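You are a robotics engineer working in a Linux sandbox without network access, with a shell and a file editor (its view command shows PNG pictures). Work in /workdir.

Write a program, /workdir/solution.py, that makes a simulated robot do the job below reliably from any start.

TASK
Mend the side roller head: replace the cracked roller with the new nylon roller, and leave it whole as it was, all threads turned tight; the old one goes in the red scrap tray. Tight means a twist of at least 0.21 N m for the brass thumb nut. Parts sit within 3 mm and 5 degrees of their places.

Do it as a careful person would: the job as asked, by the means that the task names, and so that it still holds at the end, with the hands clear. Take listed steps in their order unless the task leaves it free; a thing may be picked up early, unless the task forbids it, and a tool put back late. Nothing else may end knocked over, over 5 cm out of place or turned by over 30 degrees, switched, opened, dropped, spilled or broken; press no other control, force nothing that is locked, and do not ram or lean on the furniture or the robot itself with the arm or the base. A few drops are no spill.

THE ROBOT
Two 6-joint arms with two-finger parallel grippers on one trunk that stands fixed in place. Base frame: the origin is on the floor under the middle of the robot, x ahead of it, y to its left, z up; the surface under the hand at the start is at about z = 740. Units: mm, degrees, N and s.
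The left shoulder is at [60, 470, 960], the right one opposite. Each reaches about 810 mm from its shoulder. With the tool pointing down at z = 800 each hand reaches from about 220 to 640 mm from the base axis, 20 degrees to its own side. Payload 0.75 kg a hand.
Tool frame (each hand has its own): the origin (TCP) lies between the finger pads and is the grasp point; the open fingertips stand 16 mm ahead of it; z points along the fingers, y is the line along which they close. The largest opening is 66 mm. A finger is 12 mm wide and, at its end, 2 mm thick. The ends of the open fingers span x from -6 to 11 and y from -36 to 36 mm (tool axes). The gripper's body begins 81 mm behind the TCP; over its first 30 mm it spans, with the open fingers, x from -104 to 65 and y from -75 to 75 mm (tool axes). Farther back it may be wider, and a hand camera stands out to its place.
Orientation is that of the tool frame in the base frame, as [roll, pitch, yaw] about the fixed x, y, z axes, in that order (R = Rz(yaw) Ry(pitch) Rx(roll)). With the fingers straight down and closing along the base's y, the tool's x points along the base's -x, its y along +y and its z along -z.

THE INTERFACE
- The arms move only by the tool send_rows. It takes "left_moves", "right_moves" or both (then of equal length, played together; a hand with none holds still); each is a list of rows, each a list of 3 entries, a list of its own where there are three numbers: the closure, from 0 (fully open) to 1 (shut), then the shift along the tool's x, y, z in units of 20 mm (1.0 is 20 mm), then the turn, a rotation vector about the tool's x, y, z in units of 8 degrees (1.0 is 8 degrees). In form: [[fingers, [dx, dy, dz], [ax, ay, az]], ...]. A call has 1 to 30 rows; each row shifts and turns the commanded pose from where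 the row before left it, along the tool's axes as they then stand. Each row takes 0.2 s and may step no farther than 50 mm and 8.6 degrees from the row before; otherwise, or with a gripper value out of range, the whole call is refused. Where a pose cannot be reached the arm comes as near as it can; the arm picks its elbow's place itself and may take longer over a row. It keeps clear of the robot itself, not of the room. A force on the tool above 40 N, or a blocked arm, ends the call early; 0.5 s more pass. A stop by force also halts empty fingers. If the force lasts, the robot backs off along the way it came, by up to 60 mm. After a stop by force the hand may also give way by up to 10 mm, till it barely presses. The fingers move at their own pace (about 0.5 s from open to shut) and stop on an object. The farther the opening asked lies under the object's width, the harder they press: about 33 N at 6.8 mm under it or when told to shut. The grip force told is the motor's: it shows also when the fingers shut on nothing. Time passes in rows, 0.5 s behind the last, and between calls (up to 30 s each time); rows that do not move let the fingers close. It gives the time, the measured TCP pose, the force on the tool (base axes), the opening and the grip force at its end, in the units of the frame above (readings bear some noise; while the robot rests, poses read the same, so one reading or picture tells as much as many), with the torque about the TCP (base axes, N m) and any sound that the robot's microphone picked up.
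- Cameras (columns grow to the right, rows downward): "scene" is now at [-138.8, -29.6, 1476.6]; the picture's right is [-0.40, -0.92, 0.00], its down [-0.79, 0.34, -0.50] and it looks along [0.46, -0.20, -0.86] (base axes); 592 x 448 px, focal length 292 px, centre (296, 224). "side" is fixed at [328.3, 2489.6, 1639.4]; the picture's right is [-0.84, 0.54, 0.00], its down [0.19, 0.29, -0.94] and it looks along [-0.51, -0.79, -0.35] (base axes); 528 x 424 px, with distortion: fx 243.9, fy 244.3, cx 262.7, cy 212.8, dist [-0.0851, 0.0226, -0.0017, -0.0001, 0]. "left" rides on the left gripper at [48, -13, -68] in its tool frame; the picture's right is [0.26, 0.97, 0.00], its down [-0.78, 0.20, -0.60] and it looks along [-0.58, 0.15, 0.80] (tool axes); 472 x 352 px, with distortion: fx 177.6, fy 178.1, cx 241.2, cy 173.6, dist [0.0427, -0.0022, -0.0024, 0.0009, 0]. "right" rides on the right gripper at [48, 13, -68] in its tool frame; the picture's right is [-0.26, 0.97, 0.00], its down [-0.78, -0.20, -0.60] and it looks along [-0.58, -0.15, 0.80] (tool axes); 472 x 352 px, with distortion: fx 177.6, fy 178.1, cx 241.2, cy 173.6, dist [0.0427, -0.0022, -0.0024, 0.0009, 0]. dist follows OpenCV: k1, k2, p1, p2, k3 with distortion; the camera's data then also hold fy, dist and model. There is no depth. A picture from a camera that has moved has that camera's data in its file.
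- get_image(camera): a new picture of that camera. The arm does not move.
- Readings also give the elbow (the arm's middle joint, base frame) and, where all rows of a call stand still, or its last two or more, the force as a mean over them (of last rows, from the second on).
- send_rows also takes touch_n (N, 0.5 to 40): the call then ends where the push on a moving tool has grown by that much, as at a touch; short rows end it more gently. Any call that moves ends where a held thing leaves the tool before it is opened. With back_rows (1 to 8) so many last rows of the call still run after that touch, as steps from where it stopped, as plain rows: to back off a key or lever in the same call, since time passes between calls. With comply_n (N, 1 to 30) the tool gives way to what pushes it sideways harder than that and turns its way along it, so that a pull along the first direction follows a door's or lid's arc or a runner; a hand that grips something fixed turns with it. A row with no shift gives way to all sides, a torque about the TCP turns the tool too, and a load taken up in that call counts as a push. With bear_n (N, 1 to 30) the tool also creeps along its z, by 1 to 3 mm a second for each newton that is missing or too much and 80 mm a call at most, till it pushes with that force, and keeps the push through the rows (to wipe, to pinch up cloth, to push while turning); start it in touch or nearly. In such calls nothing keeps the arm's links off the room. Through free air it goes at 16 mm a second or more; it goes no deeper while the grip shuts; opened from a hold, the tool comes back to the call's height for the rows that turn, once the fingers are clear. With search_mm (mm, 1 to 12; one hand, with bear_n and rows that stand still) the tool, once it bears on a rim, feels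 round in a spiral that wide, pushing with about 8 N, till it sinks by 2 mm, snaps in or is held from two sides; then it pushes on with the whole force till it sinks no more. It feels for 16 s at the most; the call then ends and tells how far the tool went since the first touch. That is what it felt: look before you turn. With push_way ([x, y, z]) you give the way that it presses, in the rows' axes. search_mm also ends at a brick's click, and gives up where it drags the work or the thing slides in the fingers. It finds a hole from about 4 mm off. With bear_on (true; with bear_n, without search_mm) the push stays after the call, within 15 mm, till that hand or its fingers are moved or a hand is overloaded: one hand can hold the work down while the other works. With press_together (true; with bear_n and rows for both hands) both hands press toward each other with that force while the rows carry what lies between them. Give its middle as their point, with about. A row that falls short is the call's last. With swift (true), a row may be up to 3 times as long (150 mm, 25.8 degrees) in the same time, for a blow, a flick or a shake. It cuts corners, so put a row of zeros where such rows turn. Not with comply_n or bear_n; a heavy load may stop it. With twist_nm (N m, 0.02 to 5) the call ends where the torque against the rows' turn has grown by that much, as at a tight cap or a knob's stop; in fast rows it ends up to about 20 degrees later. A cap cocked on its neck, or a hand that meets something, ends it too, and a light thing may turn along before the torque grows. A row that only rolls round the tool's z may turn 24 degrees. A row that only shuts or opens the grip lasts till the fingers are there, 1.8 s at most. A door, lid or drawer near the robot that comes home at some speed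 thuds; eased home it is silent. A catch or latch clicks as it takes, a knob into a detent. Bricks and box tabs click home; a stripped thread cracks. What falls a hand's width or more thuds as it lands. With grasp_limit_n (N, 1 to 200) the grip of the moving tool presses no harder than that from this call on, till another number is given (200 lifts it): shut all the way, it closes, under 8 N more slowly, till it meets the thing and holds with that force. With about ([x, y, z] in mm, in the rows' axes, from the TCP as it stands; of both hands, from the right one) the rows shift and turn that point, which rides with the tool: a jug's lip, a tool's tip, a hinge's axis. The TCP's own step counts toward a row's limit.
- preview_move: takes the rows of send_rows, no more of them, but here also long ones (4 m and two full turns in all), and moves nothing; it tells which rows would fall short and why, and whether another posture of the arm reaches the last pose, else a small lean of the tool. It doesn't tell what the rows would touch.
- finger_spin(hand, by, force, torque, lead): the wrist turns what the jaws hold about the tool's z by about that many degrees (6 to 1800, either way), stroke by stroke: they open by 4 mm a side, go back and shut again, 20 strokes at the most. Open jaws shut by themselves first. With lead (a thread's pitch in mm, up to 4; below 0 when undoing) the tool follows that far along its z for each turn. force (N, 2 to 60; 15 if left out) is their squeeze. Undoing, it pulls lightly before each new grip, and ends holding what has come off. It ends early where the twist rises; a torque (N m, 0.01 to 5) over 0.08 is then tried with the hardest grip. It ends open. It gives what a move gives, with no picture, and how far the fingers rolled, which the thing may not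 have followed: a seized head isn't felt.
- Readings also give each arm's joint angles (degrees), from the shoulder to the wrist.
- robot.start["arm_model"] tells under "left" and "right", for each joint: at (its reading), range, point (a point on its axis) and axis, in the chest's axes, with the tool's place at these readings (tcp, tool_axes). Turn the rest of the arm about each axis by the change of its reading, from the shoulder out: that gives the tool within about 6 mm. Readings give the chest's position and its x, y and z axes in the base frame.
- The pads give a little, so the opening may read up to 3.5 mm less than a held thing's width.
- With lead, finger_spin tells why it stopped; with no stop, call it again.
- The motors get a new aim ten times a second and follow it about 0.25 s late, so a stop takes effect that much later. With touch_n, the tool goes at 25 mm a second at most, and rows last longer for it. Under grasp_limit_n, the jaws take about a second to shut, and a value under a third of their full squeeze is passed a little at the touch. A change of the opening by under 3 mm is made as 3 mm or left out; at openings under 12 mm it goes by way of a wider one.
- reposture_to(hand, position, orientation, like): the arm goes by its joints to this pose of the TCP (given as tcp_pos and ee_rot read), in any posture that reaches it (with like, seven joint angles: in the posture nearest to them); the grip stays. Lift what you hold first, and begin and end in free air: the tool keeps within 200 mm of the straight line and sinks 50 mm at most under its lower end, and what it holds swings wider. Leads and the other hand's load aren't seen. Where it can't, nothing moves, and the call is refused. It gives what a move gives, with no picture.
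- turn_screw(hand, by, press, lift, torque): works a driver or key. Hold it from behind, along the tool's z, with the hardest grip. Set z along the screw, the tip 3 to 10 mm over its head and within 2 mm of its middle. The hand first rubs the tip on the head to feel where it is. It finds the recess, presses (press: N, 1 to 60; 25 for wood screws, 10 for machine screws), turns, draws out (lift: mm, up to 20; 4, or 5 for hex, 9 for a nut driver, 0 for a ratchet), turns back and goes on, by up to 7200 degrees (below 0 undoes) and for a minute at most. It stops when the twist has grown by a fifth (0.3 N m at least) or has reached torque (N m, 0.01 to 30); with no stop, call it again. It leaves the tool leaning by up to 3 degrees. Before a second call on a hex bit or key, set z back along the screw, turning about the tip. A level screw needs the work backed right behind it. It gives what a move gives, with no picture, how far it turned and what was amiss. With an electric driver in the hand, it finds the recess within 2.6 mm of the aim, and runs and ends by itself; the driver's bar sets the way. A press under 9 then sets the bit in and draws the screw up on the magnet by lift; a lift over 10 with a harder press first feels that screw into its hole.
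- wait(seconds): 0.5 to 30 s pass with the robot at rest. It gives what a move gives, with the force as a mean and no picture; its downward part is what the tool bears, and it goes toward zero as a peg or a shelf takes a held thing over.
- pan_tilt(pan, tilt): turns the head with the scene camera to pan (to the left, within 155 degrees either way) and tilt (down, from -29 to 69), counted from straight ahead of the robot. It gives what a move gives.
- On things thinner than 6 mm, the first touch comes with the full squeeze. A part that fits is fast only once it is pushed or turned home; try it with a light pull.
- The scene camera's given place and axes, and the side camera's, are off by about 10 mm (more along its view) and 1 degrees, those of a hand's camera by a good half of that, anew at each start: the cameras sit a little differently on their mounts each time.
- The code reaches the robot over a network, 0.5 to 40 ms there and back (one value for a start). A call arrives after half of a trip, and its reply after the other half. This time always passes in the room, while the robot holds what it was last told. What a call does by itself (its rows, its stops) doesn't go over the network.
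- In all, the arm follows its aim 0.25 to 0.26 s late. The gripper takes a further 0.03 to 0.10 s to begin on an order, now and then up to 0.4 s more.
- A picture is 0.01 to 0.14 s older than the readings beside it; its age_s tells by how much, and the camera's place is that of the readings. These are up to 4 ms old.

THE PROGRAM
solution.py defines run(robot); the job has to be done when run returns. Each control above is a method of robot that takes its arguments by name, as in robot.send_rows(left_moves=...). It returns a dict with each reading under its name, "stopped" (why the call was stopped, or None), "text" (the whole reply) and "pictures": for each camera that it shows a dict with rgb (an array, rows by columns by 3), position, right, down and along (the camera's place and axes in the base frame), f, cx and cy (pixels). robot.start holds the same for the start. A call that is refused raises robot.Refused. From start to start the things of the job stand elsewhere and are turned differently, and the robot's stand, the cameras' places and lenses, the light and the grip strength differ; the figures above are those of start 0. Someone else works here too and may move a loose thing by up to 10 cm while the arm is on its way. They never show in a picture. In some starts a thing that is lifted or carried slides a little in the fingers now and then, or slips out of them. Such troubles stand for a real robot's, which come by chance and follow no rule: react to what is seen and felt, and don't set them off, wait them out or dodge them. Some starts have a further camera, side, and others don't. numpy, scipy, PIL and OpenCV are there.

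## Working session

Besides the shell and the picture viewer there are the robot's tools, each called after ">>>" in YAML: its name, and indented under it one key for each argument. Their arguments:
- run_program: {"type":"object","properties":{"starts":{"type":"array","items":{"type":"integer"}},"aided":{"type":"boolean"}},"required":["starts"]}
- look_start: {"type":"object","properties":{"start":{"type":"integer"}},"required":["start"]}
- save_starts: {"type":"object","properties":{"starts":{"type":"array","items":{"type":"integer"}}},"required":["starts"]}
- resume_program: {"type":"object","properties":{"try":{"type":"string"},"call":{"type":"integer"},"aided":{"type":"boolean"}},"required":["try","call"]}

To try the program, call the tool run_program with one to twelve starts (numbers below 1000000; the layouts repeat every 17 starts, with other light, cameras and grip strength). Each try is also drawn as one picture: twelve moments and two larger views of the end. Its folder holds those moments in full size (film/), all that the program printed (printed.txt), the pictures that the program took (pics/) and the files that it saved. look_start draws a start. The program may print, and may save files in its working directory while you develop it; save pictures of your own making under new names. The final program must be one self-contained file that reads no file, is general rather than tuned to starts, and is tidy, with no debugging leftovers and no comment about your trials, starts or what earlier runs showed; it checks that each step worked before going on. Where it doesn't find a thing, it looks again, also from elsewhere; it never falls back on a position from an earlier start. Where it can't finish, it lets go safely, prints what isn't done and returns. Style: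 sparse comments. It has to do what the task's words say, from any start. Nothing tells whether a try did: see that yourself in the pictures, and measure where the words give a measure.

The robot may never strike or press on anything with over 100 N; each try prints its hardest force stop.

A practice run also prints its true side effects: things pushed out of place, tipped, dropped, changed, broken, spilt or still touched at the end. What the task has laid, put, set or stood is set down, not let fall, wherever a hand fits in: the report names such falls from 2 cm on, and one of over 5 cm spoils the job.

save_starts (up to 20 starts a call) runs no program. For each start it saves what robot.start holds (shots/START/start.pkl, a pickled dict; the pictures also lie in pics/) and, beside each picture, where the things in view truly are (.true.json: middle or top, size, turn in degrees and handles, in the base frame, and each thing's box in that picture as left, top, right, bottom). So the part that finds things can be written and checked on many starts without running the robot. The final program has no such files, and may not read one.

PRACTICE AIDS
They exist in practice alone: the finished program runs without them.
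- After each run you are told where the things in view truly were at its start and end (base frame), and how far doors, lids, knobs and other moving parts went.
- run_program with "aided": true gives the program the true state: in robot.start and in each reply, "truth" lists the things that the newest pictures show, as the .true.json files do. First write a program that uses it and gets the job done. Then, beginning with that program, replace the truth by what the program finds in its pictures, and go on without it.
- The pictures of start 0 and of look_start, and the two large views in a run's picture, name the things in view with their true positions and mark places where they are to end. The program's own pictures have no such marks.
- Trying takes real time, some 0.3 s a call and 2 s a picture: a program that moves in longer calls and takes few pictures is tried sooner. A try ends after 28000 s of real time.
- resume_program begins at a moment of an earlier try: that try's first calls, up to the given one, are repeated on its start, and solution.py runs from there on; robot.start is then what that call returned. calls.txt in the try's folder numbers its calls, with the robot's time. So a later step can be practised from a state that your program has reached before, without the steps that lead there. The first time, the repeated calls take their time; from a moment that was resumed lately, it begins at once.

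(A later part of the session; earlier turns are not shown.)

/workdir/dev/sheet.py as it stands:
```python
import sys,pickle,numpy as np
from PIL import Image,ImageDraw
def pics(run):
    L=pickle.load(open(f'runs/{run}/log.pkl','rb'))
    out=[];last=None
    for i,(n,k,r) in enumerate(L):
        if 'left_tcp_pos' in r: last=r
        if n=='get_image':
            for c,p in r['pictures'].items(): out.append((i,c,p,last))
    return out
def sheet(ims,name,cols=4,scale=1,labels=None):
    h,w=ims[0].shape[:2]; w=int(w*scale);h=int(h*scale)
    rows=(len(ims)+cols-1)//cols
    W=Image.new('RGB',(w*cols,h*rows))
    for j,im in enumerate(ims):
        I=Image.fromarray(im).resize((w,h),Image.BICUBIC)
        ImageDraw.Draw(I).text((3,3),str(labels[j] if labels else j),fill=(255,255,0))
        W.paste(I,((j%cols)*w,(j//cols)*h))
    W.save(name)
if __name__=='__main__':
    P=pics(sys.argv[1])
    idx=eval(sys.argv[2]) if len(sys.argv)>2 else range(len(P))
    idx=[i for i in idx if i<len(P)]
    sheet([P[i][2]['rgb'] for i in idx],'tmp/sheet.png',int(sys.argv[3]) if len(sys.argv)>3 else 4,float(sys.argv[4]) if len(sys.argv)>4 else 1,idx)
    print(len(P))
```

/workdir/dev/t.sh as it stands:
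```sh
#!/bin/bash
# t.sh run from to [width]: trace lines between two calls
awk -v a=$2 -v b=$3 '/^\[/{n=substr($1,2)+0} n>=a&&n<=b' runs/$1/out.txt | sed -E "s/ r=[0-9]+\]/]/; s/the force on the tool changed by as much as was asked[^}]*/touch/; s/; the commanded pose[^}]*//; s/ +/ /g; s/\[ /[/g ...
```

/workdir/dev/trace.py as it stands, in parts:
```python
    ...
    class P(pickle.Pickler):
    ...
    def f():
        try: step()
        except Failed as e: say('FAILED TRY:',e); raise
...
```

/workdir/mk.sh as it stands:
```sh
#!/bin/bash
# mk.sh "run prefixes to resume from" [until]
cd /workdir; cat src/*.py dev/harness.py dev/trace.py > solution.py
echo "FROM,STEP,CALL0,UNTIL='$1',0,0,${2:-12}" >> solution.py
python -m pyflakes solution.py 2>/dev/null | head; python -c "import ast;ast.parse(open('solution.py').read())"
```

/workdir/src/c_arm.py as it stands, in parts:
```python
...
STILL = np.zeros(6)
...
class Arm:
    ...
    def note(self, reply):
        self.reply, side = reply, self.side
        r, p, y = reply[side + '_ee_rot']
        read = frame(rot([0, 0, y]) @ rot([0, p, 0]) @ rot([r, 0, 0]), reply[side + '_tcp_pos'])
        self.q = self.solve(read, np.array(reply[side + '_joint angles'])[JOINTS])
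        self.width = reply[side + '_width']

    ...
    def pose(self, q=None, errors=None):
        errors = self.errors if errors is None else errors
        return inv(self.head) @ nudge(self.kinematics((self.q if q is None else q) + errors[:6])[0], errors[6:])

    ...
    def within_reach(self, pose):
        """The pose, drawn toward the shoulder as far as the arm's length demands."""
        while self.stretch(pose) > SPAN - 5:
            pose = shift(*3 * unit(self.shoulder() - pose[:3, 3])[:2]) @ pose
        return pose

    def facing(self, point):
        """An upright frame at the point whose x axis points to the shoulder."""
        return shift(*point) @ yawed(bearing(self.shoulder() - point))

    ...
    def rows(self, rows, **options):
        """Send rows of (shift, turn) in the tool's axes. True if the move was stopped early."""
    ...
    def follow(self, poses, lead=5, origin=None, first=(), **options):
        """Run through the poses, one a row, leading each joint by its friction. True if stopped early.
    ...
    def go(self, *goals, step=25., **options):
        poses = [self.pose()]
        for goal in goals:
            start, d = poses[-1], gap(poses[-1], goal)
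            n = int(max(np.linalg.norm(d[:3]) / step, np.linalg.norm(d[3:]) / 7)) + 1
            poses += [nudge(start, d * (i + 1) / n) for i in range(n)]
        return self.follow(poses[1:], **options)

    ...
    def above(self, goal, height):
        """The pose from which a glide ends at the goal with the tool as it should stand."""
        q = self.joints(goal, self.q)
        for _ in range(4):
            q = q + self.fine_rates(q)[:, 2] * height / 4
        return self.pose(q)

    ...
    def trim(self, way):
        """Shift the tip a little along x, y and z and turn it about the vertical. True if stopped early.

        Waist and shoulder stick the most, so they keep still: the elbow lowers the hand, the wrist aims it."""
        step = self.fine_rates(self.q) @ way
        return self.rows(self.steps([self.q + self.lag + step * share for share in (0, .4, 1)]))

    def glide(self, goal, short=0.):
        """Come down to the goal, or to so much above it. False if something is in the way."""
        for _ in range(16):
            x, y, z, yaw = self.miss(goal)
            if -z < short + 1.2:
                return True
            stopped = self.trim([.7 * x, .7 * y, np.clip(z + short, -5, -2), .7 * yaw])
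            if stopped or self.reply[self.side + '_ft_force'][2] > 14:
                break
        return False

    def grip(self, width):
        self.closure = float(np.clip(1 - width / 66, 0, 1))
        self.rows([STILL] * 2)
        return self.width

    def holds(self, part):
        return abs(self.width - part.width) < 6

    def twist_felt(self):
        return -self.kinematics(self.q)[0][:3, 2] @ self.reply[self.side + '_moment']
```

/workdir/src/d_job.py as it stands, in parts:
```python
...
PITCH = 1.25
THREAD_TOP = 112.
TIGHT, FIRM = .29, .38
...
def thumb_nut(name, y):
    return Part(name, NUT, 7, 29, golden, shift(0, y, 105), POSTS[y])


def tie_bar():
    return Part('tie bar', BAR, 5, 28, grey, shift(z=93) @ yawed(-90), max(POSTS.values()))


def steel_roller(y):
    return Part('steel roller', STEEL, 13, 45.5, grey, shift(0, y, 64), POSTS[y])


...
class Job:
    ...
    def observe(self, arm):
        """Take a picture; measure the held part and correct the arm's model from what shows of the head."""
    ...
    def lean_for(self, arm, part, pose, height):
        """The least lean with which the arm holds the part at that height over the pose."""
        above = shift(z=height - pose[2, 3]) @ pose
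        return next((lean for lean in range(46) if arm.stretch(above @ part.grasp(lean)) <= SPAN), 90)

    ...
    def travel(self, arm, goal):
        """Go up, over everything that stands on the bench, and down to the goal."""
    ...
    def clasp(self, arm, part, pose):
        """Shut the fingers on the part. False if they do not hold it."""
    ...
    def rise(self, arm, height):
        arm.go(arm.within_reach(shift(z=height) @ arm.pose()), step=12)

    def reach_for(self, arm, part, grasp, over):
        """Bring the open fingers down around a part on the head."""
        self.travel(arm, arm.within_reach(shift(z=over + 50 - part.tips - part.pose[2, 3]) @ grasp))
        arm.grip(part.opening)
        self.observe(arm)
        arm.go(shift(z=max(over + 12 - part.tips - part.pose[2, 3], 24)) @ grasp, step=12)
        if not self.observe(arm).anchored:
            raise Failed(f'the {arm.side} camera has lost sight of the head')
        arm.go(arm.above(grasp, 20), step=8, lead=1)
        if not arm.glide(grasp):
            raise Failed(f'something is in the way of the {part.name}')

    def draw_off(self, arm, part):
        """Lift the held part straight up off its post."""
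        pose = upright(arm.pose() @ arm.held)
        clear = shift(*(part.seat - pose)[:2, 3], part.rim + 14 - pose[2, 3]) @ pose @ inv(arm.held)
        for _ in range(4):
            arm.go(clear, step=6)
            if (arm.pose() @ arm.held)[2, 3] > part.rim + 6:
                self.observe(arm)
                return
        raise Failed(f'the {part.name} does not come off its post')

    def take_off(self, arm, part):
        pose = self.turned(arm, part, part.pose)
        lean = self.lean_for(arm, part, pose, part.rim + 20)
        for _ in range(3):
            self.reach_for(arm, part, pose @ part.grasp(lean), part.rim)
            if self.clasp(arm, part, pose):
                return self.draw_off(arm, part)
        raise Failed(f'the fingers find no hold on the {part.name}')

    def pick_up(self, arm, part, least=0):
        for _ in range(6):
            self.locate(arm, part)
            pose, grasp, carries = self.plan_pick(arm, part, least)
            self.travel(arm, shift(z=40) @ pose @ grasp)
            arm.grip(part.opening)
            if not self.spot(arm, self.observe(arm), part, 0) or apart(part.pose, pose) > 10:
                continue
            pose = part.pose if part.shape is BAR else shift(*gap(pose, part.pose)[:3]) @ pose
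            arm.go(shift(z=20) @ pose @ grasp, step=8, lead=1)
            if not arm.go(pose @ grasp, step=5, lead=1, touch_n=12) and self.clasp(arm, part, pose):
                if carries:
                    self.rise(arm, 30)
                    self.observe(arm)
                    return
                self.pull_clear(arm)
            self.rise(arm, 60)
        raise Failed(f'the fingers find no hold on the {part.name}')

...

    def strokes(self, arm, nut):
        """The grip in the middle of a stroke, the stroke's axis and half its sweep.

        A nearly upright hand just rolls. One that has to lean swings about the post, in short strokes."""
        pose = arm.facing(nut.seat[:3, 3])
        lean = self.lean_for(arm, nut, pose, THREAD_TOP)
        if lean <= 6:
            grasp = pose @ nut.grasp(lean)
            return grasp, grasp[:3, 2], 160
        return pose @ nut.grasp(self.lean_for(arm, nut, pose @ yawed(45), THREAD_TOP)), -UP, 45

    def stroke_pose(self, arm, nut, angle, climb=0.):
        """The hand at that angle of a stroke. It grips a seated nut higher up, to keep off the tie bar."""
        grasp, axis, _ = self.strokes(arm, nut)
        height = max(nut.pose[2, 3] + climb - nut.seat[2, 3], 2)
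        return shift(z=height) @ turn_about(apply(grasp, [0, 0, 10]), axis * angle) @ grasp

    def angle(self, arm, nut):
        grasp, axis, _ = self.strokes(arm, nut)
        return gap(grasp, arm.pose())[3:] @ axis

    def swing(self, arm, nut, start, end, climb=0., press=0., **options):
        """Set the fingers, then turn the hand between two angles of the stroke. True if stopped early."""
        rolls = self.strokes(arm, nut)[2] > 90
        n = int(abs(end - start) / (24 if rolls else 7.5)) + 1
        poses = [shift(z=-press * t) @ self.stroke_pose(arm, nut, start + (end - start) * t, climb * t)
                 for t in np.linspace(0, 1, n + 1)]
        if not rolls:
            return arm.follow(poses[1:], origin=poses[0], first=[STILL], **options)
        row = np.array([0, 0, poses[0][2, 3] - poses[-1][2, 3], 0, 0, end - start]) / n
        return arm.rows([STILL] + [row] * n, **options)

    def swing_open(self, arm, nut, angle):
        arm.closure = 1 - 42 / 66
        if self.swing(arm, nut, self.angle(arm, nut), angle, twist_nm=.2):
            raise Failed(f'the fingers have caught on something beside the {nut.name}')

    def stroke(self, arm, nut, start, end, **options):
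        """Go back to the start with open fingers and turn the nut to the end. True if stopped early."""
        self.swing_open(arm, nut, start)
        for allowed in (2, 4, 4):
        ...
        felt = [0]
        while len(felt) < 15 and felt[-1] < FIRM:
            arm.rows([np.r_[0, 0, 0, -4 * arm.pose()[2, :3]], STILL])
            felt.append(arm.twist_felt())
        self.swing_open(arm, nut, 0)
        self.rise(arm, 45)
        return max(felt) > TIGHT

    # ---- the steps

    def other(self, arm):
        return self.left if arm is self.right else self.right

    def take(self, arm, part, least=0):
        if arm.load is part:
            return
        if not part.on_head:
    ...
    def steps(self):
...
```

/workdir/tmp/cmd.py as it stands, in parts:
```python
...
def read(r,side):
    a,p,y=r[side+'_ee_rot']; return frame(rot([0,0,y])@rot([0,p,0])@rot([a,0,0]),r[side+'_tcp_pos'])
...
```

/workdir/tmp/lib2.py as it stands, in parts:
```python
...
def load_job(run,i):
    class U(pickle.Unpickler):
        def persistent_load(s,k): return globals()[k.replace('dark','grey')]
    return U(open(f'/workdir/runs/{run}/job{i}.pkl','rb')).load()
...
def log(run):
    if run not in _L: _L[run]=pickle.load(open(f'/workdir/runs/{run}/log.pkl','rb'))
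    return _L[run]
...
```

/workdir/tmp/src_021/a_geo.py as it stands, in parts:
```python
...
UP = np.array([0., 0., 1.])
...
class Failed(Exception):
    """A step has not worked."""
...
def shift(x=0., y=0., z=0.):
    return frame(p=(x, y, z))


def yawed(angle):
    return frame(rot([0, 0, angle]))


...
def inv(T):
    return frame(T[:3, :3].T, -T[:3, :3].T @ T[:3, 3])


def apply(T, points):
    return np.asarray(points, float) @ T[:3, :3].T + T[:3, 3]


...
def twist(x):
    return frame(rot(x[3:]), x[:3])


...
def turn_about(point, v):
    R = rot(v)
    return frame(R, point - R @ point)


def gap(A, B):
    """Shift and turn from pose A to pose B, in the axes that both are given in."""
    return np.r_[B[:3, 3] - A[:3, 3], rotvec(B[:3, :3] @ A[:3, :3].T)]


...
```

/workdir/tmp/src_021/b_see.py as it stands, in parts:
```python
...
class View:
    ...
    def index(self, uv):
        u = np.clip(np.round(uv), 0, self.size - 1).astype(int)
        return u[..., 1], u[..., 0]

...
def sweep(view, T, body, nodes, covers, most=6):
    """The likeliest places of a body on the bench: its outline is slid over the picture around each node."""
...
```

```bash
cd /workdir && cat > tmp/slides.py <<'E'
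import re,glob,sys,numpy as np
for d in sorted(sum([glob.glob('runs/'+a+'*') for a in sys.argv[1:]],[])):
    step=''
    for l in open(d+'/out.txt'):
        if '=====' in l and 'checkpoint' not in l: step=l.split('=====')[1].strip()
        if ' observe ' in l:
            for q,n,x in re.findall(r'part q([\d.]+) n(\d+) x\[([^]]*)\]',l):
                x=np.array(x.split(),float)
                if abs(x[2])>2 or abs(x[0])>3 or abs(x[3:]).max()>5 or float(q)<.56: print(d[5:],l.split(']')[0],step[:28],q,n,x)
E
python tmp/slides.py 021 023 024 025; ls runs/025_start3/film | head -20; sed -n 52,58p runs/025_start3/calls.txt | cut -c1-200
```

```text
021_start1 [216 t=360 r=274 put the cracked roller in th 0.82 124 [-2.5 -0.2  1.4  0.4  7.  -0. ]
021_start2 [164 t=355 r=280 take off the tie bar 0.50 182 [-0.2  0.3  0.6  0.6 -0.6  0.4]
021_start2 [201 t=403 r=319 put the cracked roller in th 0.79 123 [-3.7  0.6 -0.6  1.   7.3 -0. ]
021_start2 [201 t=403 r=319 put the cracked roller in th 0.50 127 [-1.2 -0.   0.2  0.6  4.5  0. ]
021_start5 [180 t=318 r=244 take off the steel roller 0.84 115 [-3.4 -0.1  0.7  1.5  6.  -0. ]
021_start5 [204 t=350 r=272 put the cracked roller in th 0.82 124 [ 1.6 -0.3 -6.9 -0.5 -3.2  0. ]
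021_start5 [241 t=436 r=357 fit the new roller 0.97 114 [-3.   0.  -1.7  0.2  6.5 -0. ]
021_start7 [130 t=332 r=280 take off the left thumb nut 0.90 61 [ 0.1  0.3 -2.2  0.3  1.7 -0. ]
021_start9 [132 t=227 r=179 take off the tie bar 0.51 140 [ 0.  -1.3 -0.2  0.9 -0.9 -0.6]
021_start9 [132 t=227 r=179 take off the tie bar 0.51 140 [ 0.3 -1.3  0.1  1.1 -1.1 -0.6]
021_start9 [169 t=276 r=217 put the cracked roller in th 0.89 122 [-2.  -0.5  0.6 -0.   5.2 -0. ]
023_start1 [40 t=579 r=405 refit the tie bar 0.92 165 [ 0.8 -0.2 -3.3  0.  -0.7 -0.1]
025_start0 [58 t=103 r=79 take off the left thumb nut 0.70 71 [-0.8 -1.   2.4  0.2  1.1 -0. ]
025_start0 [134 t=234 r=177 take off the steel roller 0.88 112 [-2.4 -0.5  0.7 -0.3  5.4  0. ]
025_start0 [154 t=261 r=199 put the cracked roller in th 0.58 115 [-3.4 -0.5 -0.9  0.4  5.5 -0. ]
025_start0 [154 t=261 r=199 put the cracked roller in th 0.48 118 [-0.6 -0.5  0.3  0.7  2.7  0. ]
025_start11 [156 t=263 r=201 put the cracked roller in th 0.92 119 [-2.2 -0.2  0.3 -1.   5.7  0. ]
025_start3 [172 t=284 r=218 put the cracked roller in th 0.91 114 [-3.2 -0.4  0.2  0.1  7.   0. ]
025_start7 [95 t=237 r=202 take off the left thumb nut 0.96 67 [ 1.   0.1 -2.7 -0.1 -0.5  0. ]
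025_start7 [231 t=482 r=400 fit the new roller 0.93 114 [-3.  -0.  -2.4  0.4  0.2 -0. ]
025_start7 [266 t=545 r=465 refit the steel roller 0.73 123 [ 0.8  0.1 -2.6  0.3 -2.5 -0. ]
00_0s.png
01_23s.png
02_59s.png
03_93s.png
04_119s.png
05_152s.png
06_205s.png
07_257s.png
08_322s.png
09_403s.png
10_529s.png
11_642s.png
52 96.3 s send_rows
53 98.7 s send_rows
54 100.6 s send_rows
55 101.5 s send_rows
56 102.7 s send_rows
57 103.8 s send_rows
58 104.5 s send_rows
```

```bash
cd /workdir && cat > dev/st.sh <<'E'
#!/bin/bash
dev/t.sh $1 $2 $3 400 | grep -E "stroke|swing_open|FAILED|reach_for|NOTE|height_on" | sed -E 's/ (left|right) thumb nut//; s/-> None //; s/ t=[0-9]+//' | cut -c1-${4:-130}
E
chmod +x dev/st.sh; dev/st.sh 025_start3 275 304; dev/st.sh 025_start3 345 382;  echo; dev/st.sh 025_start11 308 322; echo; dev/st.sh 025_start16 405 456
```

```text
[285] reach_for R [0. -85. 139.] 128.00 tcp[0.5 -85.4 138.4] w49.2 F[0.4, 1.2, 1.0] tw-0.01
[286] swing_open R -160 tcp[-1.1 -86.3 134.7] w42.2 F[-0.7, -1.0, 0.4] tw-0.02
[287] stroke R -160 160 -> False tcp[-0.8 -86.1 133.9] w28.8 F[-1.6, -1.6, 3.5] tw0.03
[288] swing_open R -160 tcp[-0.4 -86.6 132.1] w41.8 F[0.7, -0.9, -0.4] tw0.01
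[290] stroke R -160 160 -> False tcp[-0.7 -86. 131.1] w28.5 F[-0.7, -0.8, 2.7] tw0.01
[291] swing_open R -160 tcp[0.4 -86. 130.4] w42.5 F[0.4, 0.6, 0.7] tw0.01
[293] stroke R -160 160 -> False tcp[-0.6 -85.8 130.1] w29.0 F[-1.7, -1.4, -0.6] tw0.01
[294] swing_open R -160 tcp[-0.4 -84.6 129.8] w42.0 F[0.3, 0.8, -0.1] tw0.00
[295] stroke R -160 160 -> False tcp[-0.2 -84.9 129.1] w28.2 F[1.7, 1.2, 2.0] tw0.01
[296] swing_open R -160 tcp[-1. -86. 129.] w42.2 F[-1.1, -1.3, -0.1] tw0.03
[298] stroke R -160 160 -> False tcp[-0.1 -85.2 129.5] w28.8 F[-1.0, -1.1, 0.7] tw-0.01
[299] swing_open R -160 tcp[-0.2 -84.1 129.5] w41.8 F[-0.8, -1.0, -0.4] tw0.01
[300] stroke R -160 160 -> False tcp[0.1 -84.8 128.9] w29.0 F[2.1, 1.2, -0.8] tw0.05
[301] swing_open R -160 tcp[0.6 -84.2 128.8] w42.0 F[1.6, 1.1, 0.2] tw0.03
[302] stroke R -160 160 RAISED Failed the fingers find no hold on the right thumb nut
[302] FAILED TRY: the fingers find no hold on the
[349] NOTE {'stopped in row 4 (left hand)': "touch} 
[350] NOTE {'stopped in row 3 (left hand)': "touch} 
[362] reach_for L [-0.7 85.8 138.9] 128.00 tcp[-0.9 85.4 136.1] w49.5 F[2.0, -3.2, 1.5] tw0.02
[363] swing_open L -160 tcp[-0.7 85.7 137.7] w42.5 F[-5.8, 6.0, -0.4] tw0.02
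[365] stroke L -160 160 RAISED Failed the fingers find no hold on the left thumb nut
[365] FAILED TRY: the fingers find no hold on the
[378] reach_for L [-0.7 85.8 138.9] 128.00 tcp[-2.3 87.5 134.6] w49.5 F[-4.6, 5.7, -1.1] tw-0.03
[379] swing_open L -160 tcp[-2.3 87.3 134.9] w42.5 F[-4.6, 4.6, -0.6] tw-0.00
[381] stroke L -160 160 RAISED Failed the fingers find no hold on the left thumb nut
[381] FAILED TRY: the fingers find no hold on the

[308] swing_open R -160 tcp[0.3 -85.3 133.] w41.9 F[-0.6, -0.4, 0.9] tw0.01
[309] stroke R -160 160 -> False tcp[0.1 -85.2 132.1] w28.6 F[0.0, -0.8, 7.5] tw0.03
[310] swing_open R -160 tcp[-1.7 -85.9 128.5] w41.6 F[-1.9, -2.6, -0.4] tw0.00
[312] stroke R -160 160 -> False tcp[-0.5 -85.9 131.] w28.4 F[-2.9, -3.8, 4.6] tw0.08
[313] swing_open R -160 tcp[-0.5 -84.1 130.8] w42.4 F[-0.5, -0.6, 0.1] tw0.01
[314] stroke R -160 160 -> False tcp[-0.3 -84.7 129.3] w29.0 F[2.0, 0.6, 0.0] tw0.03
[315] swing_open R -160 tcp[-0.5 -85. 129.2] w42.0 F[-0.2, -0.4, 0.7] tw0.01
[316] stroke R -160 160 -> False tcp[-0.3 -85.1 128.2] w28.1 F[-2.7, -3.2, 0.2] tw0.04
[317] swing_open R -160 tcp[-0.6 -85.9 127.4] w42.1 F[-0.3, 0.2, 0.0] tw-0.04
[319] stroke R -160 160 -> False tcp[-0.6 -85.3 128.] w28.7 F[-1.9, -1.3, 0.2] tw0.07
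[320] swing_open R -160 tcp[0.4 -84.8 129.9] w41.7 F[1.1, 1.0, -0.6] tw0.02
[321] stroke R -160 160 RAISED Failed the fingers find no hold on the right thumb nut
[321] FAILED TRY: the fingers find no hold on the

[405] stroke L -45 45 -> False tcp[-0.4 88.4 131.9] w28.9 F[-6.0, 5.9, 1.3] tw-0.07
[406] swing_open L -45 tcp[-3.7 85.9 129.4] w41.8 F[-5.0, 4.9, -0.2] tw-0.02
[408] stroke L -45 45 -> False tcp[-0.3 87.1 132.3] w28.6 F[-6.8, 6.3, -0.6] tw-0.09
[409] swing_open L -45 tcp[-3.5 85. 132.] w41.5 F[-4.8, 5.6, -0.3] tw0.04
[410] stroke L -45 45 -> False tcp[-0.3 87.7 131.9] w28.6 F[-7.3, 6.2, 0.5] tw-0.08
[411] swing_open L -45 tcp[-3.6 84.6 131.6] w42.5 F[-3.0, 2.6, -0.6] tw0.01
[412] stroke L -45 45 -> False tcp[-0.3 87.6 131.2] w28.2 F[-7.2, 5.7, -0.8] tw-0.05
[413] swing_open L -45 tcp[-2.9 84.8 130.5] w42.2 F[-2.2, 2.9, 0.6] tw0.02
[414] stroke L -45 45 -> False tcp[-0.4 87.5 130.2] w28.2 F[-6.0, 4.9, 0.0] tw-0.05
[415] swing_open L -45 tcp[-3.1 84.6 130.] w42.2 F[-0.7, 2.0, -0.2] tw0.02
[416] stroke L -45 45 -> False tcp[-0.2 87.8 129.8] w28.2 F[-5.8, 4.1, 0.6] tw-0.00
[417] swing_open L -45 tcp[-2.7 85. 131.1] w42.2 F[-5.0, 4.4, -0.1] tw-0.01
[418] stroke L -45 45 -> False tcp[-0.1 87.4 130.5] w28.2 F[-6.2, 4.5, 0.5] tw-0.01
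[419] swing_open L -45 tcp[-3.2 84.7 129.8] w42.2 F[-3.9, 5.4, 0.0] tw0.01
[420] stroke L -45 45 -> False tcp[-0.2 87.8 129.6] w28.2 F[-4.8, 4.3, 1.0] tw-0.03
[421] swing_open L -45 tcp[-2.7 84.7 129.7] w42.2 F[-3.5, 4.8, 0.3] tw0.01
[422] stroke L -45 45 -> False tcp[-0.3 87.6 129.8] w28.6 F[-6.8, 4.6, -0.3] tw-0.09
[423] swing_open L -45 tcp[-2.9 84.6 129.7] w42.5 F[-3.7, 5.6, 0.9] tw-0.01
[424] stroke L -45 45 -> False tcp[-0.4 87.3 128.8] w28.2 F[-5.7, 4.2, -0.2] tw-0.08
[425] swing_open L -45 tcp[-3.2 84.7 129.5] w42.2 F[-4.5, 6.0, -1.2] tw0.03
[426] stroke L -45 45 -> False tcp[-0.3 87.5 129.6] w28.2 F[-6.8, 6.0, 0.3] tw-0.06
[427] swing_open L -45 tcp[-3.2 84.3 129.] w42.2 F[-4.8, 5.2, -0.1] tw0.01
[428] stroke L -45 45 -> False tcp[-0.4 87.9 128.7] w28.2 F[-5.5, 5.5, 0.6] tw-0.05
[429] swing_open L -45 tcp[-2.8 84.1 128.8] w42.2 F[-3.6, 6.3, 0.2] tw0.00
[430] stroke L -45 45 -> False tcp[-0.2 87. 128.3] w28.2 F[-7.6, 5.4, -0.2] tw-0.09
[431] swing_open L -45 tcp[-2.6 85. 128.8] w42.2 F[-5.2, 4.7, -0.1] tw-0.02
[432] stroke L -45 45 -> False tcp[-0.2 87. 128.2] w28.2 F[-7.8, 5.8, -0.1] tw-0.08
[433] swing_open L -45 tcp[-2.7 84.8 128.4] w42.2 F[-4.6, 5.5, 0.6] tw0.03
[434] stroke L -45 45 -> False tcp[-0.4 86.7 128.2] w28.2 F[-5.8, 4.8, -1.0] tw-0.10
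[435] swing_open L -45 RAISED Failed the fingers have caught on something beside the left thumb nut
[435] stroke L -45 45 RAISED Failed the fingers have caught on something beside the left thumb nut
[435] FAILED TRY: the fingers have caught on something beside the
[449] reach_for L [-2.5 87.6 133.3] 122.38 tcp[-1.9 86.9 133.6] w49.3 F[1.4, -1.7, 0.8] tw-0.03
[450] swing_open L -45 tcp[-4. 85.3 131.2] w42.5 F[-5.0, 6.0, 0.1] tw-0.03
[451] stroke L -45 45 -> False tcp[-0.5 88.5 130.9] w28.2 F[-6.0, 5.2, 0.6] tw-0.02
[452] swing_open L -45 tcp[-4.9 84.8 128.6] w42.2 F[-4.7, 5.6, -0.4] tw0.01
[453] stroke L -45 45 -> False tcp[-0.3 88.9 128.7] w28.2 F[-6.1, 5.2, 0.6] tw-0.09
[454] swing_open L -45 RAISED Failed the fingers have caught on something beside the left thumb nut
[454] stroke L -45 45 RAISED Failed the fingers have caught on something beside the left thumb nut
[454] FAILED TRY: the fingers have caught on something beside the
```

```bash
cd /workdir && cat > tmp/raw.py <<'E'
exec(open('/workdir/tmp/lib2.py').read())
np.set_printoptions(precision=1)
run,step,side,a,b=sys.argv[1],int(sys.argv[2]),sys.argv[3],int(sys.argv[4]),int(sys.argv[5])
j=load_job(run,step); arm=getattr(j,side); L=log(run)
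for i in range(a,b+1):
    n,k,r=L[i]
    if n=='get_image' and r.get('truth'):
        print(i,'truth',[(t['name'][:9],t['centre'],round(t['tilt'])) for t in r['truth'] if 'brass' in t['name']]); continue
    if n!='send_rows' or side+'_moves' not in k: continue
    arm.note(r); P=arm.pose(); m=k[side+'_moves']
    print(i,f"t{r['time_s']:.1f} n{len(m)} c{m[0][0]:.2f}",P[:3,3],'z',(P[:2,2]*57.3),arm.q,'F',r[side+'_ft_force'],'w',r[side+'_width'],'g',r[side+'_gripper_force'],'tw%.2f'%arm.twist_felt(),[x[:18]+r[x][:50] for x in r if x.startswith('stopped in') or 'reach' in x])
E
python tmp/raw.py 025_start3 11 right 300 305; python tmp/raw.py 025_start3 11 left 344 368 | cut -c1-230;  python tmp/raw.py 025_start11 11 right 319 323; python tmp/raw.py 025_start16 12 left 432 438;  python tmp/raw.py 025_start16 12 left 452 456
```

```text
300 t467.1 n15 c0.73 [  0.2 -84.5 129.2] z [-1.1 -0.4] [ 38.6  35.8  73.8   0.2  71.8 162.2] F [2.1, 1.2, -0.8] w 29.0 g 32.6 tw0.05 []
301 t470.8 n15 c0.36 [  0.7 -84.  129.1] z [-0.8 -0.4] [  38.7   35.8   73.8   -0.    71.6 -156.4] F [1.6, 1.1, 0.2] w 42.0 g 0.0 tw0.03 []
302 t474.3 n15 c0.73 [ -6.3 -74.3 128.1] z [-1.1  0.3] [ 39.8  35.8  74.    0.8  71.2 100.9] F [-1.6, 4.1, 0.6] w 22.5 g 15.1 tw-0.06 ['stopped in row 14 the torque grew by the amount asked; the commanded']
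303 t475.4 n3 c0.73 [ -7.4 -73.9 128.2] z [-1.1  0. ] [39.9 35.8 74.   0.6 71.4 99.7] F [0.6, 4.6, 0.1] w 21.2 g 15.5 tw0.02 []
304 t476.6 n2 c0.53 [  0.4 -84.3 128. ] z [-1.  -0.4] [38.6 35.8 74.   0.2 71.5 99.7] F [0.0, 0.3, -1.2] w 31.2 g 0.1 tw0.01 []
305 t477.7 n3 c0.53 [ -1.3 -85.5 153.9] z [-1.8 -1.1] [38.7 34.5 71.1  0.1 76.8 99.9] F [0.7, 0.2, -2.9] w 31.2 g 0.1 tw-0.01 []
344 t523.3 n2 c1.00 [ -0.9  85.3 157.6] z [ 6.  -6.1] [48.6 52.3 37.8  0.3 83.8  3.2] F [2.4, -2.6, 0.4] w 28.5 g 33.0 tw-0.01 []
345 t524.3 n2 c1.00 [ -0.5  85.2 156.2] z [ 6. -6.] [48.6 52.6 37.4  0.3 83.9  3.2] F [-2.2, 2.1, -0.7] w 28.5 g 33.1 tw0.01 []
346 t525.2 n2 c1.00 [ -1.2  85.9 150.1] z [ 6.  -5.9] [48.6 52.4 39.   0.3 82.6  3.2] F [1.5, -2.8, 0.1] w 28.5 g 33.2 tw-0.01 []
347 t526.1 n2 c1.00 [ -0.3  85.8 148.4] z [ 6.  -6.2] [48.5 52.4 39.4  0.5 82.1  3.1] F [0.4, -1.5, 1.4] w 28.5 g 33.2 tw0.06 []
348 t527.0 n2 c1.00 [ -1.1  87.3 141.5] z [ 5.7 -5.9] [48.5 52.4 40.5  0.5 81.3  3. ] F [1.9, -2.1, -0.2] w 28.5 g 33.3 tw-0.03 []
349 t528.6 n4 c1.00 [  0.5  84.7 136.4] z [ 6.1 -6.6] [48.5 52.6 41.1  0.6 79.6  3.1] F [3.4, -4.1, 1.8] w 28.5 g 33.1 tw0.01 ['stopped in row 4 (the force on the tool changed by as much as was as']
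350 t529.7 n3 c1.00 [ -1.6  87.2 136. ] z [ 5.7 -6.1] [48.5 52.3 41.8  0.6 80.   2.9] F [-3.5, 3.1, -0.7] w 28.5 g 33.0 tw0.00 ['stopped in row 3 (the force on the tool changed by as much as was as']
351 t530.8 n2 c0.26 [ -2.1  87.2 139.2] z [ 5.3 -6. ] [48.4 52.5 40.8  0.8 81.1  2.8] F [-1.7, 1.4, 0.5] w 49.5 g 0.0 tw0.02 []
352 t532.1 n4 c0.26 [ -7.9  94.6 172.2] z [ 4.6 -4.9] [48.4 50.2 38.8  0.7 86.7  2.9] F [0.1, 0.3, -1.1] w 49.5 g 0.0 tw0.02 []
353 t533.2 n2 c0.26 [-14.3 101.6 200.9] z [ 4.  -4.9] [48.3 47.3 38.8  1.1 90.   2.8] F [2.0, -2.0, -0.7] w 49.5 g 0.0 tw0.02 []
354 t534.2 n2 c0.26 [-14.2 101.6 201.2] z [ 4.  -4.9] [48.3 47.3 38.7  1.1 90.1  2.8] F [3.1, -3.4, 0.2] w 49.5 g 0.1 tw0.01 []
355 truth [('brass thu', [450.0, 15.0, 853.0], 180), ('brass thu', [450.0, -155.0, 853.0], 0)]
356 t535.7 n4 c0.26 [ -1.   86.6 168.5] z [ 4.3 -5.1] [48.3 55.3 29.6  1.  90.9  2.3] F [-3.9, 6.8, -0.7] w 49.5 g 0.1 tw0.02 []
357 truth [('brass thu', [450.0, 15.0, 853.0], 180), ('brass thu', [450.0, -155.0, 853.0], 0)]
358 t536.8 n2 c0.26 [ -0.5  86.  161.7] z [ 4.3 -4.9] [48.4 55.7 30.2  0.9 90.   2.3] F [0.8, -1.1, 1.5] w 49.5 g 0.1 tw-0.00 []
359 t537.7 n2 c0.26 [ -2.2  87.1 151.3] z [ 3.7 -4.6] [48.3 55.5 32.5  1.1 88.5  2.8] F [3.2, -1.9, 1.2] w 49.5 g 0.1 tw-0.01 []
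360 t538.6 n2 c0.26 [ -2.1  86.8 146.8] z [ 3.5 -4.4] [48.4 56.2 32.1  1.1 88.5  2.8] F [-3.9, 4.3, -0.2] w 49.5 g 0.0 tw-0.00 []
361 t539.5 n2 c0.26 [ -0.4  84.6 142.9] z [ 3.9 -4.9] [48.3 56.5 32.2  1.2 87.5  2.7] F [-1.4, 0.6, 0.6] w 49.5 g 0.0 tw0.03 []
362 t540.5 n2 c0.26 [ -1.4  85.5 135.7] z [ 3.7 -4.7] [48.4 56.3 33.9  1.2 86.2  2.8] F [2.0, -3.2, 1.5] w 49.5 g 0.0 tw0.02 []
363 t542.6 n8 c0.36 [ -1.3  85.8 137.2] z [ 3.6 -4.4] [ 48.4  56.6  33.1   1.1  86.9 162.3] F [-5.8, 6.0, -0.4] w 42.5 g 0.0 tw0.02 []
364 t543.5 n2 c0.36 [ -0.6  85.4 137. ] z [ 3.9 -4.6] [ 48.4  56.4  33.5   1.1  86.4 162.5] F [0.6, -0.8, 1.0] w 42.5 g 0.0 tw-0.02 []
365 t547.2 n15 c0.73 [ -1.2  84.6 131.4] z [ 3.7 -4.7] [  48.4   56.6   34.2    1.2   85.5 -157.1] F [2.9, -3.4, 6.1] w 18.5 g 0.0 tw0.02 []
366 t548.4 n3 c0.73 [ -1.3  84.5 131.3] z [ 3.7 -4.7] [  48.4   56.6   34.2    1.2   85.5 -157.2] F [3.4, -3.7, 5.7] w 18.5 g 0.1 tw0.06 []
367 t549.3 n2 c0.57 [ -2.8  84.1 132.2] z [ 3.7 -4.6] [  48.6   56.4   34.3    1.1   85.7 -157.3] F [-4.0, 4.5, -1.5] w 28.5 g 0.0 tw0.00 []
368 t550.4 n3 c0.57 [ -9.7  92.6 154.5] z [ 3.6 -4.5] [  48.6   51.7   39.3    1.1   85.6 -157.3] F [5.7, -6.9, 0.1] w 28.5 g 0.0 tw0.03 []
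319 t522.9 n15 c0.73 [ -0.4 -85.  128.5] z [-0.7 -0.6] [ 42.3  42.1  62.4   1.7  76.5 160.3] F [-1.9, -1.3, 0.2] w 28.7 g 33.4 tw0.07 []
320 t526.6 n15 c0.36 [  0.6 -84.5 130.5] z [-0.5 -0.6] [  42.3   42.1   61.9    1.6   76.8 -158.4] F [1.1, 1.0, -0.6] w 41.7 g 0.1 tw0.02 []
321 t530.1 n15 c0.73 [ -6.9 -72.9 129. ] z [-0.3  0.4] [ 43.5  42.2  62.2   2.2  75.7 104.7] F [0.8, 5.5, 2.7] w 20.7 g 10.0 tw-0.08 ['stopped in row 15 the torque grew by the amount asked; the commanded']
322 t531.2 n3 c0.73 [ -7.  -72.9 129. ] z [-0.3  0.4] [ 43.5  42.1  62.2   2.2  75.7 104.4] F [0.6, 4.8, -0.4] w 20.7 g 13.1 tw-0.06 []
323 t532.8 n2 c0.53 [ -6.6 -73.4 129. ] z [-0.3  0.3] [ 43.5  42.2  62.2   2.1  75.8 104.3] F [1.3, 0.0, 0.4] w 30.7 g 0.1 tw0.01 []
432 t838.6 n14 c0.73 [  0.3  86.8 128.6] z [ -0.7 -20.7] [ 40.2  57.4  35.5  18.2  74.6 -53.9] F [-7.8, 5.8, -0.1] w 28.2 g 33.2 tw-0.08 []
433 t843.4 n14 c0.36 [ -2.2  84.6 128.8] z [20.  -0.5] [ 50.4  57.3  35.5 -14.8  74.6  52.5] F [-4.6, 5.5, 0.6] w 42.2 g 0.0 tw0.03 []
434 t847.4 n14 c0.73 [  0.1  86.5 128.6] z [ -0.4 -20.6] [ 40.3  57.3  35.8  18.   74.4 -53.5] F [-5.8, 4.8, -1.0] w 28.2 g 33.2 tw-0.10 []
435 t850.4 n13 c0.36 [  1.9  87.9 123.1] z [ 14.  -14.3] [45.1 49.9 50.9  1.2 59.2 -0.1] F [2.1, -2.0, 1.4] w 42.2 g 0.1 tw-0.01 ['stopped in row 9 (the torque grew by the amount asked; the commanded']
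436 t851.5 n3 c0.36 [  1.9  87.9 122.9] z [ 14.  -14.4] [45.1 49.9 51.   1.3 59.2 -0.2] F [2.3, -2.7, 0.3] w 42.5 g 0.3 tw-0.01 []
437 t852.6 n2 c0.20 [  1.4  88.2 122.7] z [ 13.8 -14.3] [45.1 50.  50.9  1.3 59.4 -0. ] F [1.3, -1.6, 0.9] w 52.4 g 0.1 tw-0.01 []
438 t853.9 n4 c0.20 [  0.5  90.  148.1] z [ 13.3 -13.5] [45.1 49.1 47.4  1.1 64.8 -0. ] F [0.1, 0.2, -1.7] w 52.4 g 0.1 tw0.01 []
452 t873.5 n13 c0.36 [ -4.3  84.7 128.9] z [20.1 -0.1] [ 50.6  57.1  36.  -15.2  74.7  52. ] F [-4.7, 5.6, -0.4] w 42.2 g 0.0 tw0.01 []
453 t877.1 n14 c0.73 [  0.4  88.8 129. ] z [ -0.5 -20.3] [ 40.1  57.1  36.1  17.8  74.6 -53.8] F [-6.1, 5.2, 0.6] w 28.2 g 32.8 tw-0.09 []
454 t880.5 n14 c0.36 [  0.5  90.3 122.7] z [ 13.2 -14.5] [44.8 49.6 51.5  2.1 59.4 -4.7] F [-3.3, 3.7, -0.5] w 42.2 g 0.2 tw-0.03 ['stopped in row 9 (the torque grew by the amount asked; the commanded']
455 t881.6 n3 c0.36 [  0.5  90.2 122.9] z [ 13.1 -14.6] [44.7 49.6 51.5  2.3 59.5 -4.8] F [-2.9, 3.5, -0.1] w 42.2 g 0.9 tw-0.01 []
456 t883.6 n2 c0.21 [  0.3  90.7 122.6] z [ 13.  -14.4] [44.7 49.6 51.4  2.3 59.7 -4.8] F [-3.0, 1.5, -0.5] w 52.4 g 0.1 tw0.04 []
```

```bash
cd /workdir && grep -h " clasp " runs/025*/out.txt | sed -E 's/ +/ /g; s/\[ /[/g; s/ \]/]/g' | python -c "
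import sys,re,collections,numpy as np
D=collections.defaultdict(list)
for l in sys.stdin:
    m=re.search(r'clasp (\w) (.*?) \[(.*?)\] -> (\w+) tcp\[(.*?)\] w([\d.]+).*F\[(.*?)\]',l)
    p=np.array(m[3].split(),float); t=np.array(m[5].split(),float)
    D[m[2].split()[-2 if 'roller' in m[2] else -1],p[2]>10].append('%.1f(%.0f)'%(t[2]-p[2]-16,float(m[7].split(',')[2])))
for k in D: print(k,' '.join(D[k]))
"; grep -h "colours_around" runs/025*/out.txt | sed 's/.*-> array//' | tr '\n' ' '; grep -h " lower " runs/025*/out.txt | grep " 4 ->" | sed -E 's/.*4 -> ([-0-9.]+).*/\1/' | tr '\n' ' '
```

```text
('bar', np.True_) 0.9(1) 0.2(-0) -0.3(0) 3.6(8) 4.3(6) 4.1(5) 2.1(1)
('steel', np.True_) 10.8(4) 11.9(4) 13.3(2) 10.2(2) 7.9(3) 11.8(5) 13.7(4)
('cracked', np.True_) 27.1(7) 24.7(6) 25.5(1) 25.2(3) 25.1(1) 26.6(8) 26.3(6)
('nylon', np.False_) 27.8(6) 26.9(11) 25.1(3) 27.3(6) 28.6(5) 27.0(6) 26.0(7) 25.0(4) 24.8(4) 25.5(5)
('steel', np.False_) 11.2(3) 11.0(2) 11.2(3) 12.9(7) 12.0(7) 12.8(6) 12.4(7) 12.0(8) 13.7(3)
('bar', np.False_) 4.0(6) 4.6(2) 5.2(9) 3.7(3) 3.6(8) 4.5(6) 5.7(4)
('nut', np.False_) 8.8(-1) 6.0(2) 6.7(6) 6.5(5) 5.8(1) 6.6(6) 4.0(3) 5.7(6) 6.5(7) 6.2(3) 7.4(5) 6.0(9) 4.8(4) 6.9(1) 6.6(5) 6.3(6) 6.2(6)
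 n72 red0.99  n77 red0.99  n91 red0.95  n67 red0.96  n86 red0.97  n79 red1.00  n79 red0.99 2.00 2.35 2.34 2.03 1.82 1.92 0.69 1.51 0.89 1.72 0.51 1.19 2.07 1.28 0.97 2.07 0.79 1.33 -3.81 1.83 1.21 1.03 0.92 1.85 1.36 1.27 0.73 1.06 1.37 1.70 0.56 1.38 0.99 1.26 1.55 2.56 1.79 1.15 1.76 
```

```bash
cd /workdir && cat > dev/ed.py <<'E'
def sub(path, old, new):
    s=open(path).read(); assert s.count(old)==1, (path, old[:60], s.count(old)); open(path,'w').write(s.replace(old,new))
def between(path, a, b, new):
    s=open(path).read(); i=s.index(a); j=s.index(b,i); open(path,'w').write(s[:i]+new+s[j:])
G='/workdir/src/a_geo.py'; S='/workdir/src/b_see.py'; A='/workdir/src/c_arm.py'; J='/workdir/src/d_job.py'; T='/workdir/dev/trace.py'
E
python - <<'E'
exec(open('/workdir/dev/ed.py').read())
sub(A,'''            if -z < short + 1.2:
                return True
            stopped = self.trim([.7 * x, .7 * y, np.clip(z + short, -5, -2), .7 * yaw])
            if stopped or self.reply[self.side + '_ft_force'][2] > 14:
                break
        return False
''','''            if (-z < short + 1.2 or self.trim([.7 * x, .7 * y, np.clip(z + short, -5, -2), .7 * yaw])
                    or self.reply[self.side + '_ft_force'][2] > 14):
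                break
        return -self.miss(goal)[2] < short + 3
''')
sub(J,"NUT, 7, 29","NUT, 4, 29"); sub(J,"BAR, 5, 28","BAR, 4, 28"); sub(J,"STEEL, 13, 45.5","STEEL, 8, 45.5")
between(J,'    def reach_for(self','    def draw_off','''    def reach_for(self, arm, part, grasp):
        """Bring the open fingers down around a part on the head."""
        over = max(part.rim, part.pose[2, 3] + part.shape.hi[2]) - apply(grasp, [0, 0, 16])[2]
        self.travel(arm, arm.within_reach(shift(z=over + 50) @ grasp))
        arm.grip(part.opening)
        self.observe(arm)
        arm.go(shift(z=max(over + 12, 24)) @ grasp, step=12)
        if not self.observe(arm).anchored:
            raise Failed(f'the {arm.side} camera has lost sight of the head')
        arm.go(arm.above(grasp, 20), step=8, lead=1)
        if not arm.glide(grasp):
            raise Failed(f'something is in the way of the {part.name}')

''')
sub(J,"self.reach_for(arm, part, pose @ part.grasp(lean), part.rim)","self.reach_for(arm, part, pose @ part.grasp(lean))")
sub(J,'''            if not arm.go(pose @ grasp, step=5, lead=1, touch_n=12) and self.clasp(arm, part, pose):
''','''            arm.go(pose @ grasp, step=5, lead=1, touch_n=12)
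            if arm.miss(pose @ grasp)[2] > -5 and self.clasp(arm, part, pose):
''')
between(J,'    def strokes(self','    # ---- the steps','''    def strokes(self, arm, nut):
        """The grip in the middle of a stroke, the stroke's axis and half its sweep.

        A nearly upright hand just rolls. One that has to lean swings about the post, in short strokes.
        The fingertips keep their height over the tie bar while the nut runs along its thread."""
        pose = arm.facing(nut.seat[:3, 3] + (9 - nut.tips) * UP)
        lean = self.lean_for(arm, nut, pose, pose[2, 3] + 5)
        if lean <= 6:
            grasp = pose @ nut.grasp(lean)
            return grasp, grasp[:3, 2], 160
        return pose @ nut.grasp(self.lean_for(arm, nut, pose @ yawed(45), pose[2, 3] + 5)), -UP, 45

    def stroke_pose(self, arm, nut, angle):
        grasp, axis, _ = self.strokes(arm, nut)
        return turn_about(apply(grasp, [0, 0, 10]), axis * angle) @ grasp

    def angle(self, arm, nut):
        grasp, axis, _ = self.strokes(arm, nut)
        return gap(grasp, arm.pose())[3:] @ axis

    def swing(self, arm, nut, start, end, pace=24, press=0., arch=0., **options):
        """Set the fingers, then turn the hand between two angles of the stroke. True if stopped early."""
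        if self.strokes(arm, nut)[2] > 90:
            n = int(abs(end - start) / pace) + 1
            return arm.rows([STILL] + [np.array([0, 0, press, 0, 0, end - start]) / n] * n, **options)
        poses = [shift(z=arch * np.sin(np.pi * t ** .7) - press * t) @ self.stroke_pose(arm, nut, start + (end - start) * t)
                 for t in np.linspace(0, 1, int(abs(end - start) / 7.5) + 2)]
        return arm.follow(poses[1:], origin=poses[0], first=[STILL], **options)

    def swing_open(self, arm, nut, angle):
        """A leaning hand sags as the arm draws in, so it goes back in an arch."""
        arm.closure, start = 1 - 42 / 66, self.angle(arm, nut)
        if self.swing(arm, nut, start, angle, arch=abs(angle - start) / 13, twist_nm=.2):
            raise Failed(f'the fingers have caught on something beside the {nut.name}')
        self.centre_on(arm, nut, angle)

    def centre_on(self, arm, nut, angle):
        for allowed in (2, 4, 4):
            miss = arm.miss(self.stroke_pose(arm, nut, angle)) * [1, 1, 1, 0]
            if np.linalg.norm(miss) > allowed:
                arm.trim(.6 * miss)

    def stroke(self, arm, nut, start, end, **options):
        """Go back to the start with open fingers and turn the nut to the end. True if stopped early."""
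        self.swing_open(arm, nut, start)
        arm.closure = 1 - 18 / 66
        if self.swing(arm, nut, start, end, **options):
            arm.grip(42)
            self.centre_on(arm, nut, self.angle(arm, nut))
            return True
        if not arm.holds(nut):
            raise Failed(f'the fingers find no hold on the {nut.name}')
        height = np.clip(nut.pose[2, 3] + (start - end) / 360 * PITCH, nut.seat[2, 3], THREAD_TOP)
        nut.pose = shift(z=height - nut.seat[2, 3]) @ nut.seat
        return False

    def reach_for_nut(self, arm, nut):
        """The hand stops a little high, as it settles once the wrist turns. Gives half a stroke's sweep."""
        grasp, _, half = self.strokes(arm, nut)
        self.reach_for(arm, nut, shift(z=4) @ grasp)
        return half

    def unscrew(self, arm, nut):
        half = self.reach_for_nut(arm, nut)
        for turns in (max(THREAD_TOP - nut.pose[2, 3], 0) / PITCH + .7, 1, 1, 2, 2):
            for _ in range(int(np.ceil((360 * turns - half) / (2 * half)))):
                self.stroke(arm, nut, half, -half)
            self.stroke(arm, nut, half, 0)
            before = arm.pose()
            arm.go(shift(z=24) @ before, step=5, touch_n=10)
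            if arm.pose()[2, 3] > before[2, 3] + 6:
                nut.on_head = False
                arm.load, arm.held = nut, inv(before) @ arm.facing(nut.pose[:3, 3])
                return self.draw_off(arm, nut)
        raise Failed(f'the {nut.name} does not come off')

    def screw_down(self, arm, nut):
        """Run the nut down, then tighten it in small steps. True if it has taken the twist."""
        half = self.reach_for_nut(arm, nut)
        for i in range(int(9 * 180 / half)):
            pace = 24 if nut.pose[2, 3] > nut.seat[2, 3] + 2.5 else 8
            if self.stroke(arm, nut, -half, half, pace=pace, press=2 * (2 * i * half < 360), twist_nm=.15):
                break
        self.stroke(arm, nut, -30, -22)
        felt = [0]
        while len(felt) < 15 and felt[-1] < FIRM:
            arm.rows([np.r_[0, 0, 0, -4 * arm.pose()[2, :3]], STILL])
            felt.append(arm.twist_felt())
        self.swing_open(arm, nut, 0)
        self.rise(arm, 45)
        return max(felt) > TIGHT

''')
E
./mk.sh ""
```

```text
(no output)
```

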